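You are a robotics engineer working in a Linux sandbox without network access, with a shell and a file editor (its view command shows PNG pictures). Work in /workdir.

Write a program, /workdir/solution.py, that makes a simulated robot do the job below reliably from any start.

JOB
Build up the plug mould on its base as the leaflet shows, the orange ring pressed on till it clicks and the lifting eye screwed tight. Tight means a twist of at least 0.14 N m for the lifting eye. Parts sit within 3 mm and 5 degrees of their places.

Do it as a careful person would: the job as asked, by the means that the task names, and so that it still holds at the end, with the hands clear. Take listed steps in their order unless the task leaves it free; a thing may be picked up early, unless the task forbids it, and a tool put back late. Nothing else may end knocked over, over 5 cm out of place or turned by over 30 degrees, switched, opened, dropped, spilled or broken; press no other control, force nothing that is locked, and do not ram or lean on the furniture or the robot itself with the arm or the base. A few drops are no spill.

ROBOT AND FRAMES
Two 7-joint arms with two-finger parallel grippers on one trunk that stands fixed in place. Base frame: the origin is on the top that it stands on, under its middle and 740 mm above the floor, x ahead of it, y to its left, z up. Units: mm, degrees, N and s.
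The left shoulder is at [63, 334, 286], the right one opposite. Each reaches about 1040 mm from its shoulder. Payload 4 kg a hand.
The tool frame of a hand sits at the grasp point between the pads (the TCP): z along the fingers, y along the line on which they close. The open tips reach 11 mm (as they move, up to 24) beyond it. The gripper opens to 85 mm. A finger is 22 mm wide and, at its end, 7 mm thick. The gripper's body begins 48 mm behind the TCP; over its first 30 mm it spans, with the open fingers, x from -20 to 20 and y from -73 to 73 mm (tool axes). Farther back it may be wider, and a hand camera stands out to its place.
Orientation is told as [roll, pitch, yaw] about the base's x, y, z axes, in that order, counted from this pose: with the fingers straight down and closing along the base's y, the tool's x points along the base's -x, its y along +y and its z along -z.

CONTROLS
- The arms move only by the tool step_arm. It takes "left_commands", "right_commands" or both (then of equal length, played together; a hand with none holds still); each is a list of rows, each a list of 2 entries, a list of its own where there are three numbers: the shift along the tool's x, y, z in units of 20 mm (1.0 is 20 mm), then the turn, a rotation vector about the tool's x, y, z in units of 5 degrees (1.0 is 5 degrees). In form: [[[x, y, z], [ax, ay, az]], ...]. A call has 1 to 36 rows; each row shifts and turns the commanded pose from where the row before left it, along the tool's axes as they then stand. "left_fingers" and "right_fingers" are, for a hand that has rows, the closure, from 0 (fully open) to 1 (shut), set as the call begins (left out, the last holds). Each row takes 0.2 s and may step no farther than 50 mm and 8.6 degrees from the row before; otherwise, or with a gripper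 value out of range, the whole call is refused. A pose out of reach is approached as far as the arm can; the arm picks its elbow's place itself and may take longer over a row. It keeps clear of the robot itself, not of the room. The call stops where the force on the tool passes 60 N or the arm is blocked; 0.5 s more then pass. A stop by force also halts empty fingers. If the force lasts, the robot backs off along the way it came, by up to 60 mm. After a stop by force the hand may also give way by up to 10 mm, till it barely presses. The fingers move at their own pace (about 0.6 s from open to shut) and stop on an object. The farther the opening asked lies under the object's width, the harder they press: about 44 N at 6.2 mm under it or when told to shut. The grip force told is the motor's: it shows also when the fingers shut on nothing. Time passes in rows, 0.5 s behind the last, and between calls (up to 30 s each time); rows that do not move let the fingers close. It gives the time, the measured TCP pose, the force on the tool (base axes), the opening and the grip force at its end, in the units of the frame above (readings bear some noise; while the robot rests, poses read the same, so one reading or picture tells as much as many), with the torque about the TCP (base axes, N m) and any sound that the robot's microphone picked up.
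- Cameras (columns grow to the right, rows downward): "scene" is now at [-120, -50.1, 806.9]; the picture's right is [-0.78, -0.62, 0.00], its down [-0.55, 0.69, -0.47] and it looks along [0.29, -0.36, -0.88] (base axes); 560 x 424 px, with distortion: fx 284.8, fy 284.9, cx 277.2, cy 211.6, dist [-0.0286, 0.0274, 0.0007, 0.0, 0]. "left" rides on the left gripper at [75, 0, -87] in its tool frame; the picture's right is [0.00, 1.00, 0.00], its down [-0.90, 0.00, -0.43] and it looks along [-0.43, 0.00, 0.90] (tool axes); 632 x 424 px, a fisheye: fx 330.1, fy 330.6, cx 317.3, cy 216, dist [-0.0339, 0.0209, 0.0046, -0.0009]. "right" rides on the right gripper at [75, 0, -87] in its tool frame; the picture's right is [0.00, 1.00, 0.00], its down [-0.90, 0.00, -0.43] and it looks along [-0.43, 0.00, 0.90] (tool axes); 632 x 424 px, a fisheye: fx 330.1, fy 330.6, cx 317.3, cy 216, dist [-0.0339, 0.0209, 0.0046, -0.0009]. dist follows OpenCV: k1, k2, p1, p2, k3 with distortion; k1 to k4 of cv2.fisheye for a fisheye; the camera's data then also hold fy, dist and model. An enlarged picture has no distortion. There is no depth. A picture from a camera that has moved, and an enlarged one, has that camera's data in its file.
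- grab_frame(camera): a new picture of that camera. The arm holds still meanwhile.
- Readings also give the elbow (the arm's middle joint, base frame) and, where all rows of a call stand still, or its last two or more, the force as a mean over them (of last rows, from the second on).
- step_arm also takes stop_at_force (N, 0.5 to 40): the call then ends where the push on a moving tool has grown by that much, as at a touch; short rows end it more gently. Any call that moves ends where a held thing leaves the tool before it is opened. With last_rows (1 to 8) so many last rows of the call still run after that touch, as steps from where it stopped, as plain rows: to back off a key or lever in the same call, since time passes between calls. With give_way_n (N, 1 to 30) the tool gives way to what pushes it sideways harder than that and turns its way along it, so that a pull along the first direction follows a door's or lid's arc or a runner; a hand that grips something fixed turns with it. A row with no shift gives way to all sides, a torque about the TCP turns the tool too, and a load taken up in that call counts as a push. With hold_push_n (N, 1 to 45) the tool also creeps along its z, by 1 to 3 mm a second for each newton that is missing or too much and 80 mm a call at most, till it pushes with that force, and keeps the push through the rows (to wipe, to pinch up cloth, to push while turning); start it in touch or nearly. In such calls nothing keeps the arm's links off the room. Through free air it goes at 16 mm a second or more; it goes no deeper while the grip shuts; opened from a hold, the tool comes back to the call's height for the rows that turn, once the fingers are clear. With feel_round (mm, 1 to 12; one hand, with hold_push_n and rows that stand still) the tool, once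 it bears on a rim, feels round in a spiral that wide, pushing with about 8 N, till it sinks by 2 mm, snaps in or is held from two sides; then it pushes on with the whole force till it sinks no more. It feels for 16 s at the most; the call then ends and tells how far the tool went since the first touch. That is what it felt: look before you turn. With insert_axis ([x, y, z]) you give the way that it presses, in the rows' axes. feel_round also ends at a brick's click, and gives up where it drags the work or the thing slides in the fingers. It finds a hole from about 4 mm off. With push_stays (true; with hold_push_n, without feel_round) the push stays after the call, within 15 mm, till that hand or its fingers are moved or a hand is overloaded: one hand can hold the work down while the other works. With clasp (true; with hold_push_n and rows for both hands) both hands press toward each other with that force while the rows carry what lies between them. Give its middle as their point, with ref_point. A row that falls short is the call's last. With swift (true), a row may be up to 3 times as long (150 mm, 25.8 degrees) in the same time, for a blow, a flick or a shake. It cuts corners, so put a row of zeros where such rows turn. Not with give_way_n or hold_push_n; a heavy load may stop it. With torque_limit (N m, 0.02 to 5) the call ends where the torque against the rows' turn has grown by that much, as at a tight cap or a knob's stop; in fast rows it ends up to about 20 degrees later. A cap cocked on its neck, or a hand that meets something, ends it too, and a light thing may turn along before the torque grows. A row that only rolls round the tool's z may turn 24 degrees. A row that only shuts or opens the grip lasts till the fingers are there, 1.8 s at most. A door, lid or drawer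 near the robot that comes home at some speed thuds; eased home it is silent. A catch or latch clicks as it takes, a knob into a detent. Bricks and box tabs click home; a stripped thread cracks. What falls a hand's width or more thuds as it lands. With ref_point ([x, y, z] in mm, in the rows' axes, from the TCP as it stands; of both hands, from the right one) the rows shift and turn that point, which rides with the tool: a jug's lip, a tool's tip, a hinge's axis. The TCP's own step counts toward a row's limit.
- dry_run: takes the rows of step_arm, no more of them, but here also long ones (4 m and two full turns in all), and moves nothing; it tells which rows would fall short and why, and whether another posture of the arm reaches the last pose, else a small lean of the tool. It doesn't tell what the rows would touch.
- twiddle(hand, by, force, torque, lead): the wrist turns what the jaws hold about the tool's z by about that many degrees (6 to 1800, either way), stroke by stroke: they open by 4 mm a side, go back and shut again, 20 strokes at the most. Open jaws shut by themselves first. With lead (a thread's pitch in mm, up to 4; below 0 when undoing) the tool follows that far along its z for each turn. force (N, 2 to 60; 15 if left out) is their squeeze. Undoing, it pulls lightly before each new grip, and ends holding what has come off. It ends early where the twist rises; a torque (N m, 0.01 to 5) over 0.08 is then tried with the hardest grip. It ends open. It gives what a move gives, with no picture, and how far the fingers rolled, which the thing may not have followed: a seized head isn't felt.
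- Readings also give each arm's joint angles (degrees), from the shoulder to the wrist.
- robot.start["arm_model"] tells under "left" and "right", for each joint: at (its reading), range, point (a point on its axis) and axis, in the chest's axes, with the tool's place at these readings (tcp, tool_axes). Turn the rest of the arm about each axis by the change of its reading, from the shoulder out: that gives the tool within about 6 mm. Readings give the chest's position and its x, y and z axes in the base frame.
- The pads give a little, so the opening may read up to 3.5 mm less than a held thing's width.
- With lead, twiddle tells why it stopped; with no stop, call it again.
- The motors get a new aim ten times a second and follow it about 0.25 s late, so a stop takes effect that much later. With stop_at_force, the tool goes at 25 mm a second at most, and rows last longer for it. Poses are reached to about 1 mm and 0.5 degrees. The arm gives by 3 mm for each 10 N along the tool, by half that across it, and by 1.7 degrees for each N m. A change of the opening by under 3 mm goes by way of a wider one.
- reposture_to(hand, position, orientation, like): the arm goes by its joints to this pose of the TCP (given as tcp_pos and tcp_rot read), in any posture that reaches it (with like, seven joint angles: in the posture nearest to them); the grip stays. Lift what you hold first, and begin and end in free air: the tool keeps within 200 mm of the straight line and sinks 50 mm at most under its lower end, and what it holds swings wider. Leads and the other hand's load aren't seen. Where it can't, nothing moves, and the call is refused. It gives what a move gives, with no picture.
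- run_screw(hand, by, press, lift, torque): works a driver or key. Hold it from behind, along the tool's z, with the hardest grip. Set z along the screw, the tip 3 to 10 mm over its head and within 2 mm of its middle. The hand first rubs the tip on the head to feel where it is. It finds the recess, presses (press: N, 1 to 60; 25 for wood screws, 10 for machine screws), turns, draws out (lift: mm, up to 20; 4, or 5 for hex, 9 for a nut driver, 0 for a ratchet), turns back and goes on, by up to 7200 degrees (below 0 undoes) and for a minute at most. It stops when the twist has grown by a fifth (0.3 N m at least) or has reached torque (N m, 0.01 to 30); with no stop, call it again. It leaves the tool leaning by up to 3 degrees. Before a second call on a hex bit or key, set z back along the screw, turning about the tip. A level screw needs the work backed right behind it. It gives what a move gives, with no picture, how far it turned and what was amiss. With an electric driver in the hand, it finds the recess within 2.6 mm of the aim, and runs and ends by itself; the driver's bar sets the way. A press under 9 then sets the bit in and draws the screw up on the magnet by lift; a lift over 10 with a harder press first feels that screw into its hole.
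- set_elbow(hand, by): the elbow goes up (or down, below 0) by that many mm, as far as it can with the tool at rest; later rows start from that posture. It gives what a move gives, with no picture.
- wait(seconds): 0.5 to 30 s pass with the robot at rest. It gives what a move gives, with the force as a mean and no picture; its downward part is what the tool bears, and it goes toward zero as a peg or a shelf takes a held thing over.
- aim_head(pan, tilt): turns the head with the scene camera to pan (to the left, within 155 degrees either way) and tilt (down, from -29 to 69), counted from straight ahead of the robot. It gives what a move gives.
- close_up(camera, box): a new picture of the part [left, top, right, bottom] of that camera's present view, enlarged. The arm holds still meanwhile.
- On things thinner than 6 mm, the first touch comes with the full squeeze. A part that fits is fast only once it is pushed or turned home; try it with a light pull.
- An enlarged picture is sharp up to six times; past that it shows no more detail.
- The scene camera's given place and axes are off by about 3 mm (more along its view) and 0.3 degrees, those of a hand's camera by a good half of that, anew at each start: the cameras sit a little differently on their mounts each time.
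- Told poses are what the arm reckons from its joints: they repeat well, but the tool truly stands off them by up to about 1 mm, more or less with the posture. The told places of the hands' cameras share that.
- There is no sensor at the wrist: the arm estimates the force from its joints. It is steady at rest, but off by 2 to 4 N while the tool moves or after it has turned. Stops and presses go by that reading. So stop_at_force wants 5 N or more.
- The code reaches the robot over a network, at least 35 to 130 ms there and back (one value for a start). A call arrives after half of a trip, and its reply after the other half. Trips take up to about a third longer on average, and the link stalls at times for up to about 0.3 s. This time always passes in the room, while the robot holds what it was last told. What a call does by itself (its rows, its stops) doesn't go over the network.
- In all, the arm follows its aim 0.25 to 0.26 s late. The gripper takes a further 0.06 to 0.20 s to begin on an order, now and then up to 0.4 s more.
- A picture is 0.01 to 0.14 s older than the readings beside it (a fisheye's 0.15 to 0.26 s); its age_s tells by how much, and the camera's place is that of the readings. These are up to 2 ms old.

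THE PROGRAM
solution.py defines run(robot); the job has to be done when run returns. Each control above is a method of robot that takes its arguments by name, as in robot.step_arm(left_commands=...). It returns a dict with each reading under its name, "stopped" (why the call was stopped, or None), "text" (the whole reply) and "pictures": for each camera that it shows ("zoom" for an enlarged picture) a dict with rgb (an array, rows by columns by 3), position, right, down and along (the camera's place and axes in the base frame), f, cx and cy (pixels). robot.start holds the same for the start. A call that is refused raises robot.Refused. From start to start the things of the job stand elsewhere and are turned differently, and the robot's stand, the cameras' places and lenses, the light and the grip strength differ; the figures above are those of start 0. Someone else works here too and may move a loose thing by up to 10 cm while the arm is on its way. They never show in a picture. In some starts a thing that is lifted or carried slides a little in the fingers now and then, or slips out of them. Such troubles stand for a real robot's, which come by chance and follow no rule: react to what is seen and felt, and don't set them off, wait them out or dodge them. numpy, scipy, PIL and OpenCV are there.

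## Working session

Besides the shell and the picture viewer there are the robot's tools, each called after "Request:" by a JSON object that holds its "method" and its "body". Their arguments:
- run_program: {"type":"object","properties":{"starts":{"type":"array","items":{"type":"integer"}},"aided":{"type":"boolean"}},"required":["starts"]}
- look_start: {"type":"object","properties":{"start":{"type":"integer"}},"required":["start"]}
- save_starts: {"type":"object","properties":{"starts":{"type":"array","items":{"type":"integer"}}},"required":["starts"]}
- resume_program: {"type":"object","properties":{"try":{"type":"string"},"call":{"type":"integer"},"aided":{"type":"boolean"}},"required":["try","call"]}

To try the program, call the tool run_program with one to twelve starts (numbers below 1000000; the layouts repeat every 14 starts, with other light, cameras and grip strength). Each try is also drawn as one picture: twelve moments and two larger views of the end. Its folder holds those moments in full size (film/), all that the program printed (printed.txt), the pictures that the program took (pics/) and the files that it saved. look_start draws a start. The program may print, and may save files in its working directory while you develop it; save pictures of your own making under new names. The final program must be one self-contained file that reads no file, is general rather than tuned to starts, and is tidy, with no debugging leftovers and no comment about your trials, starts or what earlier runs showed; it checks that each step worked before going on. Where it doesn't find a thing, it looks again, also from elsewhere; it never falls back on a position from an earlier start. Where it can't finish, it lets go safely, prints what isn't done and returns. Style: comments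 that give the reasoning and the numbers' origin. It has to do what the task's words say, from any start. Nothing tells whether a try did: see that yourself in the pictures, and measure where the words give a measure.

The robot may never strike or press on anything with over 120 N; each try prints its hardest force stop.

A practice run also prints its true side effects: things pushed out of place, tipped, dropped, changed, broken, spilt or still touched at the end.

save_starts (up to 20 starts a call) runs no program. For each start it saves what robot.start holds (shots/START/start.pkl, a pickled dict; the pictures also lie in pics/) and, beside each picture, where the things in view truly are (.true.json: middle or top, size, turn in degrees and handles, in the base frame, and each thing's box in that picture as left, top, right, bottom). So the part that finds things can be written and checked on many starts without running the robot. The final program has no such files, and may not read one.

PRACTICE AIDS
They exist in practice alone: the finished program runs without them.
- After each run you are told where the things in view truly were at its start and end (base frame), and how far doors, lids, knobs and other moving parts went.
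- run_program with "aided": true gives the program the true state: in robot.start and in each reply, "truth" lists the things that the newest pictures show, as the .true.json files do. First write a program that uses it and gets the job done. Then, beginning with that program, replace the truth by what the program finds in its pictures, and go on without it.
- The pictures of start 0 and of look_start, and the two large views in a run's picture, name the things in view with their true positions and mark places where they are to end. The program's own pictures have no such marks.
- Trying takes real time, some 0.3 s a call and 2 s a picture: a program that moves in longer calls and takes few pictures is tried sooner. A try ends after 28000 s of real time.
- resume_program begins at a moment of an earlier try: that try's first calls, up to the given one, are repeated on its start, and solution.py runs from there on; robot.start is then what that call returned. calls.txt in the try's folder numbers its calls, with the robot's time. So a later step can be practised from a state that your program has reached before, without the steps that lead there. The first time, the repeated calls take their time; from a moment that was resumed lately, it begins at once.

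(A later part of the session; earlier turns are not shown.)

```bash
cd /workdir && cat build.py && cat src/80_job.py
```

```text
"""build.py [final | STATE.pkl] [extra.py]: writes solution.py"""
import sys,glob,pickle,base64,zlib,numpy as np
args=sys.argv[1:]; final='final' in args
parts=[open(f).read().strip('\n') for f in sorted(glob.glob('/workdir/src/[0-9]*.py')) if not(final and '90_' in f)]
parts+=[open(a).read() for a in args if a.endswith('.py')]
s='\n\n\n'.join(parts)+'\n'
if final: s=''.join(l for l in s.splitlines(True) if '# DEBUG' not in l)
for a in args:
    if a.endswith('.pkl'):
        st=pickle.load(open(a,'rb'))
        for m,r,lens in st['arms']: lens['rgb']=np.zeros_like(lens['rgb'])
        s=s.replace('job = Job(robot)','job = resumed(robot)').replace('        job.survey()\n','').replace('for name, seat in LEAFLET:','for name, seat in LEAFLET[14 - len(job.parts):]:').replace('RESUME = None','RESUME = %r'%base64.b64encode(zlib.compress(pickle.dumps(st))).decode()); print('resume at call',st['calls'])
open('/workdir/solution.py','w').write(s); compile(s,'solution.py','exec'); print(len(s.splitlines()),'lines')
# ---------------------------------------------------------------- the job

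PITCH = 1.25   # of the eye's M8 thread
THREAD = 7.5   # how far over its place the eye stands when its thread takes
TIGHT = 0.14   # N m, as the task asks
NIP = 6        # degrees; the pads give, so each degree against the seat makes about 0.11 N m


class Impasse(Exception):
    """The job cannot go on."""


class Job(Bench):
    """Takes the parts one by one and puts them on the mould."""

    def __init__(self, robot):
        super().__init__(robot)
        self.load = None
        self.shunned = []  # plans that have not worked out

    # ---- choosing a way

    def stations(self, part, fall=None):
        """Free places where a part can wait for another grasp, upright or after a fall, the
        nearest first: the host, and the part's poses there for twelve turns."""
        ground, turns = self.ground(part), spins(30)
        if fall is None and not part.kind.stands:
            height = dict(RACK)[part.name][2]
            return [(self.holder, flat(x, y, height) @ turns) for x, y in SOCKETS
                    if ground.over(ground.body, apply(self.holder.T, (x, y, HOLDER_TOP + 2))) > 0]
        rest = np.eye(4) if fall is None else part.kind.rested(fall)
        points, found = envelope(part.shape, rest, 12) * (1, 1, 0), []
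        for x, y in itertools.product(range(-300, 331, 45), range(-135, 200, 45)):
            spots = flat(x, y) @ turns
            inland = np.array([apply(spot, points)[:, 1].min() > FRONT + 20 for spot in spots])
            free = inland & (ground.above(ground.body, self.mould.T @ spots, points) > -1)
            if free.any():
                found.append((None, self.mould.T @ spots[free] @ rest))
        middle = (part.T[:2, 3] + self.mould.T[:2, 3]) / 2
        return sorted(found, key=lambda station: norm(station[1][0, :2, 3] - middle))

    def beside(self, part):
        """The ground for taking a part: the fingers go round it, but the rest of the hand must clear it."""
        ground = self.ground(part)
        ground.body = self.ground().body
        return ground

    def plan(self, part, seat):
        """The best way to bring a part to its seat, or else to a station on the way. One that
        cannot be righted with one grasp is first put on its side, or at least into the open."""
        kind = part.kind
        plan = self.route(part, seat) if tilt_of(part.T) < 20 else None
        rests = [flat(0, 0, 0 if kind.stands else dict(RACK)[part.name][2] - HOLDER_TOP)]
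        for fall in (None, *kind.falls):
            if plan and np.isfinite(plan.cost):
                break
            later = []
            if fall is not None:
                rests.append(kind.rested(fall))
                for rest in rests[:-1]:
                    later = later or righting(kind, rests[-1][None], Ground([]), rest)[:16]
            extra = righting(kind, part.T @ spins(kind.period), self.beside(part), rests[-1])
            if fall is None or later:
                plan = self.route(part, seat, extra, fall, later)
        return plan

    def route(self, part, seat, extra=(), fall=None, later=()):
        """The best plan with the usual grasps; the extra ones serve only to reach a station.
        If the part is to lie there after a fall, one of the later grasps must reach it."""
        kind, ground = part.kind, self.ground(part)
        usual, own = list(grasps(kind)), spins(kind.period)
        options = [*usual, *extra]
        take = hold_costs(self.arms, options, part.T @ own, APPROACH, self.beside(part))
        for old in self.shunned:
            if old.part is part:
                take[self.arms.index(old.arm), [apart(old.grasp, o[0])[1] < 10 for o in options]] += 1.5
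        places = pose(seat) @ (spins(0) if kind.threaded else own)
        put = hold_costs(self.arms, usual, self.mould.T @ places, SWEEP if kind.threaded else RELEASE, ground)
        put = np.concatenate([put, np.full((2, len(extra), len(places)), np.inf)], 1)
        if kind.threaded:  # it goes in at any turn, and needs ample room for half a turn clockwise
            put = 2 * np.max([np.roll(put, n, 2) for n in range(len(places) // 2 + 1)], 0)
        grasping = np.array([cost for _, _, cost in options])
        first, last = take.min(2) + grasping, put.min(2) + grasping

        def best(costs, host, places):
            a, g, p = np.unravel_index((first[..., None] + costs).argmin(), costs.shape)
            return Plan(first[a, g] + costs[a, g, p], part, self.arms[a], options[g][1],
                        options[g][0], own[take[a, g].argmin()], host, places[p])

        plan = best(put, self.mould, places)
        useful = np.isfinite(first).any(0) | np.isfinite(last).any(0)
        if plan.cost > 3.5 and np.isfinite(first).any() and np.isfinite(last).any():
            for count, (host, places) in enumerate(self.stations(part, fall)[:40]):
                via = np.full((*first.shape, len(places)), np.inf)
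                spots = pose((0, 0, DROP * bool(extra))) @ (host.T @ places if host else places)
                via[:, useful] = hold_costs(self.arms, list(itertools.compress(options, useful)),
                                            spots, APPROACH, ground)
                if later:
                    onward = hold_costs(self.arms, later, places, APPROACH, ground).min((0, 1))
                else:
                    onward = (via + last[..., None]).min((0, 1))
                    onward = np.array([min(cost for cost, other in zip(onward, places)
                                           if kind.alike(place, other)) for place in places])
                plan = min(plan, best(via + onward + 1, host, places), key=lambda p: p.cost)
                if plan.cost < 2 + count / 4 + 3 * bool(extra):
                    break
        return plan

    # ---- taking and putting

    def pick(self, plan):
        """Grips a part; tells whether it was where it was thought to be."""
        arm, part = plan.arm, plan.part
        take = part.T @ plan.spin @ plan.grasp
        high = hover(take, plan.width, part.shape.corners(part.T)[:, 2].max())
        aloft = arm.aloft(high)
        cost, joints = arm.strain(np.array([aloft, high, take]), self.ground(part))
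        self.travel(arm, aloft, joints[cost.sum(1).argmin(), 0])
        if not arm.reaches(high, take):
            raise Trouble(f"the {part.name} is out of reach that way")
        arm.move(high)

        view = arm.look(around(part.shape, part.T, 14))
        T, score = measure(view, part.kind, part.shape, part.T, self.solids(part), 5)
        note("seen", part.name, T, "moved", T[:3, 3] - part.T[:3, 3], score, true_off(part, T))  # DEBUG
        show("seen " + part.name, view, [(part.shape, T)])  # DEBUG
        # A plate or block that has been pushed along its length still matches by half.
        confirmed, part.confirmed = part.confirmed, False
        if score < (0.35 if confirmed else 0.65 if part.kind.size.max() > 55 else 0.5):
            self.find_again(part, confirmed)
            return False
        part.T = levelled(part.kind, T, part.T)
        take = raised(part.T, np.clip(T[2, 3] - part.T[2, 3], -1.5, 1.5)) @ plan.spin @ plan.grasp
        arm.move(withdrawn(take, high[2, 3] - take[2, 3] - 12), gap=plan.width + APPROACH)
        if arm.feel(take, force=12):
            raise Trouble(f"the fingers touched something beside the {part.name}")
        arm.grip(0)
        note("grip", arm.gap, arm.read("contact_force"), apart(arm.tool, take))  # DEBUG
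        if not plan.width - 4.5 < arm.gap < plan.width + 1.5:
            raise Trouble(f"the fingers did not close on the {part.name}")
        # The pads centre the part between them; along them it stays as it lay.
        slip = (inverse(arm.tool) @ take)[:3, 3] * (1, 0, 1)
        self.load = Load(arm, part, plan.width, pose(slip) @ inverse(plan.grasp))
        self.racked.pop(part, None)
        return True

    def sight(self, arm, host, place, part, T):
        """The pose of the host as this arm's camera and readings have it near a place, seen
        past a part at T; and the picture."""
        seat, hiders = place[:3, 3], [(part.shape, T)]
        _, points, _, _, _ = arm.view(arm.lens).edges(host.shape, host.T, hiders)
        frame = apply(host.T, np.vstack([square(seat, 20), points[norm(points - seat) < 100]]))
        view = arm.look(frame if self.load else np.vstack([frame, around(part.shape, T, 10)]))
        found, score = seek(view, host.shape, host.T, (4, 4, 2, 0, 0, 0), (1.3, 1.3, 2, 1, 1, 1),
                            (2, 2, 1, 0.25, 0.25, 0.5), host.T @ pose(seat), hiders)
        note(host.name, apply(found, seat) - apply(host.T, seat), turn_of(inverse(host.T) @ found), score)  # DEBUG
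        show(host.name, view, [(host.shape, found)])  # DEBUG
        return found if score > 0.35 else host.T, view

    def insert(self, host, place):
        """Brings the load home onto a place; tells its pose there."""
        load, arm, kind = self.load, self.load.arm, self.load.part.kind
        ground, on_mould = self.ground(load.part), host is self.mould
        outlook = load.outlook(host, place, ground)
        load.carry(outlook, ground)
        for _ in range(3):
            load.measure()
            goal = self.sight(arm, host, place, load.part, load.T)[0] @ place
            over = raised(load.tool_for(goal), (kind.entry if on_mould else 14) + 4)
            arm.move(raised(over, max(arm.tool[2, 3] - over[2, 3], 0)), over, stride=20)
            # A part that sits deep in the fingers falls the last bit along its guides.
            if not on_mould:
                short = load.shortfall(goal, HOLDER_TOP + 1.5)
            elif kind.threaded:
                short = THREAD
            else:
                lowest = min(min(feet) for _, _, feet in kind.grips)
                short = min(load.shortfall(goal, goal[2, 3] + lowest - 1.5), kind.entry / 2)
            left = load.lower(raised(goal, short), 5 if short == THREAD else 1.5)
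            if left > 3:
                load.feel_round()
                left = load.lower(raised(goal, short))
            slid = load.slid([(host.shape, goal @ inverse(place))])
            note("home", left, short, slid)  # DEBUG
            # Well onto its guides, a part finds the rest of its way when it is let go.
            if left + slid < (3 if kind.threaded else max(3, 0.4 * kind.entry)):
                return goal
            arm.move(raised(arm.tool, outlook[2, 3] - arm.tool[2, 3]), outlook, stride=8)
        raise Trouble(f"the {load.part.name} does not go home")

    def set_down(self, host, place):
        """Leaves the load at a station."""
        load, part = self.load, self.load.part
        if host:
            self.insert(host, place)
            self.racked[part] = place
        else:
            load.carry(raised(load.tool_for(place), 25), self.ground(part))
            load.measure()
            low = raised(place, load.shortfall(place, 1.5))
            load.arm.move(raised(load.tool_for(low), 8))
            load.lower(low)
        part.T, self.load = host.T @ place if host else place, None
        load.release()

    def check(self, arm, part, place):
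        """Looks whether a part is on its place; if that is not clear, again from another side."""
        goal = self.mould.T @ place
        for again in (True, False):
            mould, view = self.sight(arm, self.mould, place, part, goal)
            T, score = fit(prepared(view, part.kind, goal[:3, 3]), part.shape, mould @ place,
                           (0.5, 0.5, 1, 0.5, 0.5, 0.5), hiders=[(self.mould.shape, mould)])
            note("placed", part.name, T[:3, 3] - (mould @ place)[:3, 3], score, true_off(part, goal))  # DEBUG
            show("placed " + part.name, view, [(part.shape, T)])  # DEBUG
            if score > 0.45:
                return True
            if again:
                arm = self.visit(goal[:3, 3], 200, unlike=[view.camera]) or arm
        return False

    # ---- the ring and the eye

    def clicked(self):
        return any("snap" in arm.sounds for arm in self.arms)

    def click(self, goal):
        """Pushes the held ring on till it is heard to snap."""
        load = self.load
        for beyond in (4, 8):
            if not self.clicked():
                load.arm.feel(raised(load.tool_for(goal), -beyond), force=4 * beyond, stride=1)
        if not self.clicked():
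            raise Trouble("the ring has not clicked")

    @staticmethod
    def wring(arm, axis, by, stride, gap, **limit):
        """Turns the gripped eye clockwise about axis and lets go. Tells whether the turn was
        stopped, and the twist at its end. The torque reading drifts by 0.35 N m over half a
        turn, so the twist is taken from how the reading falls as the fingers open."""
        start = inverse(axis) @ arm.tool
        way = [axis @ flat(0, 0, -PITCH * angle / 360, -angle) @ start
               for angle in np.linspace(0, by, int(by / stride) + 2)[1:]]
        stopped = arm.play(arm.rows(way, 30, 8.5) + [STILL], **limit)
        twist = arm.read("torque")[2]
        arm.grip(gap)
        return bool(stopped), twist - arm.read("torque")[2]

    def screw(self, plan, goal):
        """Screws the eye in by half turns; after each it looks the same to the fingers. Near
        the seat, a short nip with a fresh grip tells whether it is tight: then the twist is
        felt, and the eye is seen to stay behind the fingers."""
        arm, part, gap = plan.arm, plan.part, plan.width + SWEEP
        high, nip = (self.load.T - goal)[2, 3], False
        part.T, self.load = self.load.T, None  # from here on the eye must not be lifted

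        def turned(T):
            return 90 + wrap(-yaw_of(inverse(goal) @ T) - 90)

        for _ in range(32):
            by = 180 - turned(arm.tool @ inverse(plan.grasp))
            if nip or high < 2 and by < 2 * NIP:
                stopped, twist = self.wring(arm, goal, NIP, 1.5, gap)
            else:
                stopped, twist = self.wring(arm, goal, by, 8 if high > 2 else 5.3, gap, torque_limit=0.45)
            hand = turned(arm.tool @ inverse(plan.grasp))
            guess = raised(goal, high - (not nip) * PITCH / 2) @ flat(0, 0, 0, -hand)
            view = arm.look(around(part.shape, guess, 15))
            T, score = seek(view, part.shape, guess, (2, 2, 2, 0, 0, 18), (1, 1, 1, 1, 1, 3),
                            (0.7, 0.7, 2, 0.3, 0.3, 10))
            note("eye", nip, stopped, hand, "twist", twist, "lag", hand - turned(T), T[:3, 3] - goal[:3, 3], score, true_off(part, goal))  # DEBUG
            show("eye", view, [(part.shape, T)])  # DEBUG
            if score < 0.5:
                raise Trouble("the eye is not seen in its hole")
            part.T, high, lag = T, T[2, 3] - goal[2, 3], hand - turned(T)
            if nip and twist > 2 * TIGHT and lag > 2:
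                if high > 2.5:
                    raise Trouble("the eye has jammed in its thread")
                arm.move(hover(arm.tool, gap, goal[2, 3] + part.kind.height), stride=12)
                return
            nip = stopped or lag > 1.5 or high < 1.5 and not nip
            back = (turned(T) + 8) % 180 - 8
            arm.move(*(raised(goal, high) @ flat(0, 0, 0, -angle) @ plan.grasp
                       for angle in np.linspace(hand, back, int(abs(hand - back) / 15) + 2)[1:]), turning=8)
            arm.grip(0)
        raise Trouble("the eye does not get tight")

    # ---- one step of the leaflet

    def seated(self, part, seat, most=2.5):
        """Whether a part stands on its seat already, no more than most above it."""
        T = inverse(self.mould.T @ pose(seat)) @ part.T
        return (norm(T[:2, 3]) < 2.5 and T[2, 3] < most and tilt_of(T) < 4
                and (part.kind.threaded or not part.kind.period or abs(wrap(yaw_of(T), part.kind.period)) < 3))

    def attempt(self, name, seat):
        """One go at a step; tells the part once it is on."""
        twins = [part for part in self.parts if part.name == name]
        for part in twins:
            if part.T is None:
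                self.hunt(part, self.mould.T[:3, 3])
        twins = [part for part in twins if part.T is not None]
        if not twins:
            raise Impasse(f"the {name} was not found")
        for part in twins:
            if self.seated(part, seat) and not part.kind.threaded and (name != "locating ring" or self.clicked()):
                return part
        # What has fallen comes first, for it may be in the way.
        plan = min((self.plan(part, seat) for part in twins), key=lambda plan: plan.cost - 20 * plan.part.fallen)
        log_plan(self, plan)  # DEBUG
        part, arm, goal = plan.part, plan.arm, self.mould.T @ plan.place
        if not np.isfinite(plan.cost):
            self.find_again(part)
            raise Trouble(f"no way was found to fetch the {name}")
        threaded_in = part.kind.threaded and plan.host is self.mould and self.seated(part, seat, THREAD + 1.5)
        if threaded_in:  # the fingers come down within the half turn that was planned
            plan = plan._replace(spin=min(spins(180), key=lambda s: (8 - yaw_of(inverse(goal) @ part.T @ s)) % 360))
        self.shunned.append(plan)
        if not self.pick(plan):
            self.shunned.pop()
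            return None
        load = self.load
        if plan.host is not self.mould:
            self.set_down(plan.host, plan.place)
            self.shunned.clear()
            return None
        if threaded_in:
            goal[:2, 3] = part.T[:2, 3]
        else:
            goal = self.insert(self.mould, plan.place)
        if part.kind.threaded:
            self.screw(plan, goal)
            return part
        if name == "locating ring":
            self.click(goal)
        part.T, self.load = goal, None
        load.release()
        if not self.check(arm, part, plan.place):
            part.fallen = True
            self.hunt(part, goal[:3, 3])
            raise Trouble(f"the {name} was not seen on its place")
        return part

    def find_again(self, part, confirmed=True):
        """Searches for a part that is not where it was. One that stood in the holder has most
        likely been moved with it, unless the holder's place has just been confirmed."""
        holder = self.holder
        if part in self.racked and not confirmed:
            before, holder.T = holder.T, None
            self.search([before[:3, 3], *self.overview()], 340, [holder])
            if holder.T is None:
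                self.settle_on(holder, before)
            part.confirmed = True
        else:
            self.hunt(part, part.T[:3, 3])

    def fell_back(self, part):
        """Whether a part that was lost has dropped back to where it was taken from."""
        arm = self.visit(apply(part.T, part.kind.middle), 230)
        return arm and measure(arm.look(around(part.shape, part.T, 14)), part.kind, part.shape,
                               part.T, self.solids(part))[1] > 0.6

    def put_aside(self):
        """Sets the load down wherever its grasp allows: standing safely if possible, else
        lying, and else standing loose."""
        load, part = self.load, self.load.part
        ground, skip = self.ground(part), load.failures
        load.failures += 1
        for fall in (None, *part.kind.falls, (0, 0, 0)):
            for most in (4, np.inf):
                for host, places in self.stations(part, fall):
                    spots = pose((0, 0, DROP)) @ (host.T @ places if host else places)
                    costs = hold_costs([load.arm], [(inverse(load.hold), load.width, 0)],
                                       spots, RELEASE, ground)[0, 0]
                    if costs.min() < most:
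                        if not skip:
                            return self.set_down(host, places[costs.argmin()])
                        skip -= 1
        raise Trouble(f"there is no room to set the {part.name} down")

    def recover(self):
        """Frees the hands after a trouble."""
        load = self.load
        if load and load.lost:
            self.load, load.part.fallen = None, True
            load.arm.grip(OPEN)
            # The loss is told some rows late, so the part is sought a little way back.
            back = load.source - load.T[:3, 3]
            if norm(load.T[:2, 3] - load.part.T[:2, 3]) > 60 or not self.fell_back(load.part):
                self.hunt(load.part, load.T[:3, 3] + unit(back) * min(norm(back) / 2, 80))
        elif load:
            self.put_aside()
        for arm in self.arms:
            if arm.tool[2, 3] < ALOFT - 5:
                arm.grip(min(arm.gap + RELEASE, OPEN))
                arm.rise()

    def fit_on(self, name, seat):
        """Goes on with a step till it is done, and enters the part in the mould's shape."""
        for arm in self.arms:
            arm.sounds = ""
        for _ in range(12):
            try:
                self.recover()
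                part = self.attempt(name, np.array(seat, float))
            except Trouble as trouble:
                print(f"Trying again: {trouble}")
                note("TROUBLE", trouble)  # DEBUG
                continue
            if part:
                self.parts.remove(part)
                self.mould.shape.join(part.shape, np.array(seat, float))
                self.shunned.clear()
                return
        raise Impasse(f"the {name} could not be put on")

    def finish(self):
        """Leaves the hands empty and high over the bench."""
        for _ in range(3):
            try:
                if self.load and self.load.lost:
                    self.load = None
                self.recover()
                return
            except Trouble as trouble:
                print(f"While clearing the hands: {trouble}")


def run(robot):
    job = Job(robot)
    try:
        job.survey()
        for name, seat in LEAFLET:
            checkpoint(job)  # DEBUG
            job.fit_on(name, seat)
        print("The mould is built up, the ring has clicked and the eye is tight.")
    except (Trouble, Impasse) as trouble:
        print(f"Stopped, as {trouble}. Not put on: {', '.join(part.name for part in job.parts)}.")
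    job.finish()
```

```bash
cd /workdir && cat src/90_debug.py | head -120 && python3 build.py
```

```text
# ---------------------------------------------------------------- development only
import pickle, time, os
RESUME = None
COUNT = {"calls": 0, "pics": 0, "t0": time.time()}


def text_of(v):
    if isinstance(v, np.ndarray) and v.shape == (4, 4):
        return "<%.1f %.1f %.1f yaw %.1f tilt %.1f>" % (*v[:3, 3], yaw_of(v), tilt_of(v))
    if isinstance(v, np.ndarray) and not v.ndim:
        v = float(v)
    if isinstance(v, (np.ndarray, list, tuple)):
        return "[" + " ".join(text_of(x) for x in v) + "]"
    if isinstance(v, (float, np.floating)):
        return "%.2f" % v
    return str(v)


def note(*values):
    line = "#%d " % COUNT["calls"] + " ".join(text_of(v) for v in values)
    with open("log.txt", "a") as f:
        f.write(line + "\n")


def log_call(arm, control, arguments, reply):
    COUNT["calls"] += 1
    COUNT["truth"] = reply.get("truth")
    extra = [l for l in reply.get("text", "").split("\n")
             if not l.startswith(("left_", "right_", "left joints", "right joints", "chest", "head", "t:")) and l.strip()]
    if control in ("close_up", "grab_frame") or "every row is in reach" in reply.get("text", ""):
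        extra = []
    if extra or reply.get("stopped"):
        note("  !", control, arm.hand, (" | ".join(extra) or reply.get("stopped")).replace("the force on the tool changed by as much as was asked; the commanded pose now lies on the row's line, as far along as the tool got", "TOUCH"))
    with open("moves.txt", "a") as f:
        f.write("#%d %.0fs t=%s %s %s %s\n" % (COUNT["calls"], time.time() - COUNT["t0"], arm.readings["t"], control, arm.hand, text_of(
            [arm.read(k) for k in ("tcp_pos", "tcp_rot", "contact_force", "joint angles")] + [arm.gap])))


def true_off(part, T):
    things = COUNT.get("truth") or []
    things = things.get("things", []) if isinstance(things, dict) else things
    middle = apply(T, (0, 0, part.kind.height / 2))
    near = sorted((t for t in things if t["name"] == part.name), key=lambda t: norm(np.array(t["centre"]) - middle))
    return "TRUE %s tilt %s (%.0f)" % (text_of(np.array(near[0]["centre"]) - middle), near[0].get("tilt"), tilt_of(T)) if near else ""


def log_swing(bench, arm, joints):
    ground = bench.ground()
    tools, elbow, wrist = arm.linkage.forward(np.linspace(arm.joints, joints, 15))
    room = min(min(r.min() for r in ground.room(tools, OPEN)), ground.over(ground.limbs, wrist).min() - 50)
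    if room < 60:
        note("swing room", float(room))


def log_plan(job, plan):
    take, put = plan.part.T @ plan.spin @ plan.grasp, (plan.host.T if plan.host else np.eye(4)) @ plan.place @ plan.grasp
    note("PLAN", plan.part.name, "to", plan.host.name if plan.host else "bench", plan.place, plan.arm.hand, "cost", float(plan.cost), "width", plan.width,
         "tilt %.0f" % np.degrees(np.arcsin(plan.grasp[2, 0])), "z %.1f" % plan.grasp[2, 3],
         "yaw %.0f>%.0f" % (yaw_of(take @ pose(rot=DOWN)), yaw_of(put @ pose(rot=DOWN))))


def show(name, view, items, *more):
    COUNT["pics"] += 1
    image = view.rgb.astype(np.uint8).copy()
    for shape, T in items:
        for u, v in view.edges(shape, T)[2]:
            cv2.circle(image, (int(u * 16), int(v * 16)), 12, (255, 0, 255), -1, cv2.LINE_AA, 4)
    cv2.putText(image, "%d %s" % (COUNT["calls"], name), (5, 22), 0, 0.8, (255, 255, 0), 2)
    cv2.imwrite("v%04d_%s.jpg" % (COUNT["calls"], name.replace(" ", "_")), image[:, :, ::-1])
    with open("views.pkl", "ab") as f:
        state = dict(view.__dict__, rgb=cv2.imencode(".png", view.rgb.astype(np.uint8))[1], _slopes={}, blank=None, truth=COUNT.get("truth"), hiders=[(s.__dict__, T) for s, T in view.hiders])
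        pickle.dump((COUNT["calls"], name, state, [T for _, T in items] + list(more)), f)


def checkpoint(job):
    def plain(thing):
        return thing.name, thing.T, job.racked.get(thing)
    state = dict(calls=COUNT["calls"], done=14 - len(job.parts), mould=job.mould.T, holder=job.holder.T, calibrated=job.calibrated,
                 parts=[plain(p) for p in job.parts], arms=[(a.mount, a.rest, a.lens) for a in job.arms],
                 readings={k: v for k, v in job.arms[0].readings.items() if k != "pictures"})
    pickle.dump(state, open("state%02d.pkl" % state["done"], "wb"))
    note("CHECKPOINT", state["done"], "t", job.arms[0].readings["t"], "real %.0f" % (time.time() - COUNT["t0"]))


def restore(robot, state):
    class Start:
        start = dict(state["readings"], pictures={"left": state["arms"][0][2], "right": state["arms"][1][2]})
    job = Job(Start)
    for arm, (mount, rest, _) in zip(job.arms, state["arms"]):
        arm.robot, arm.mount, arm.rest = robot, mount, rest
    job.mould.T, job.holder.T, job.calibrated = state["mould"], state["holder"], state["calibrated"]
    job.parts, job.racked = [], {}
    for name, T, place in state["parts"]:
        job.parts.append(Thing(name))
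        job.parts[-1].T = T
        if place is not None:
            job.racked[job.parts[-1]] = place if np.ndim(place) == 2 else pose(place)
    for name, seat in LEAFLET[:state["done"]]:
        job.mould.shape.join(KINDS[name].shape, np.array(seat, float))
    COUNT["calls"] = state["calls"]
    job.arms[0].readings.update({k: v for k, v in robot.start.items() if k != "pictures"})
    return job


def resumed(robot):
    if RESUME:
        import base64, zlib
        return restore(robot, pickle.loads(zlib.decompress(base64.b64decode(RESUME))))
2419 lines
```

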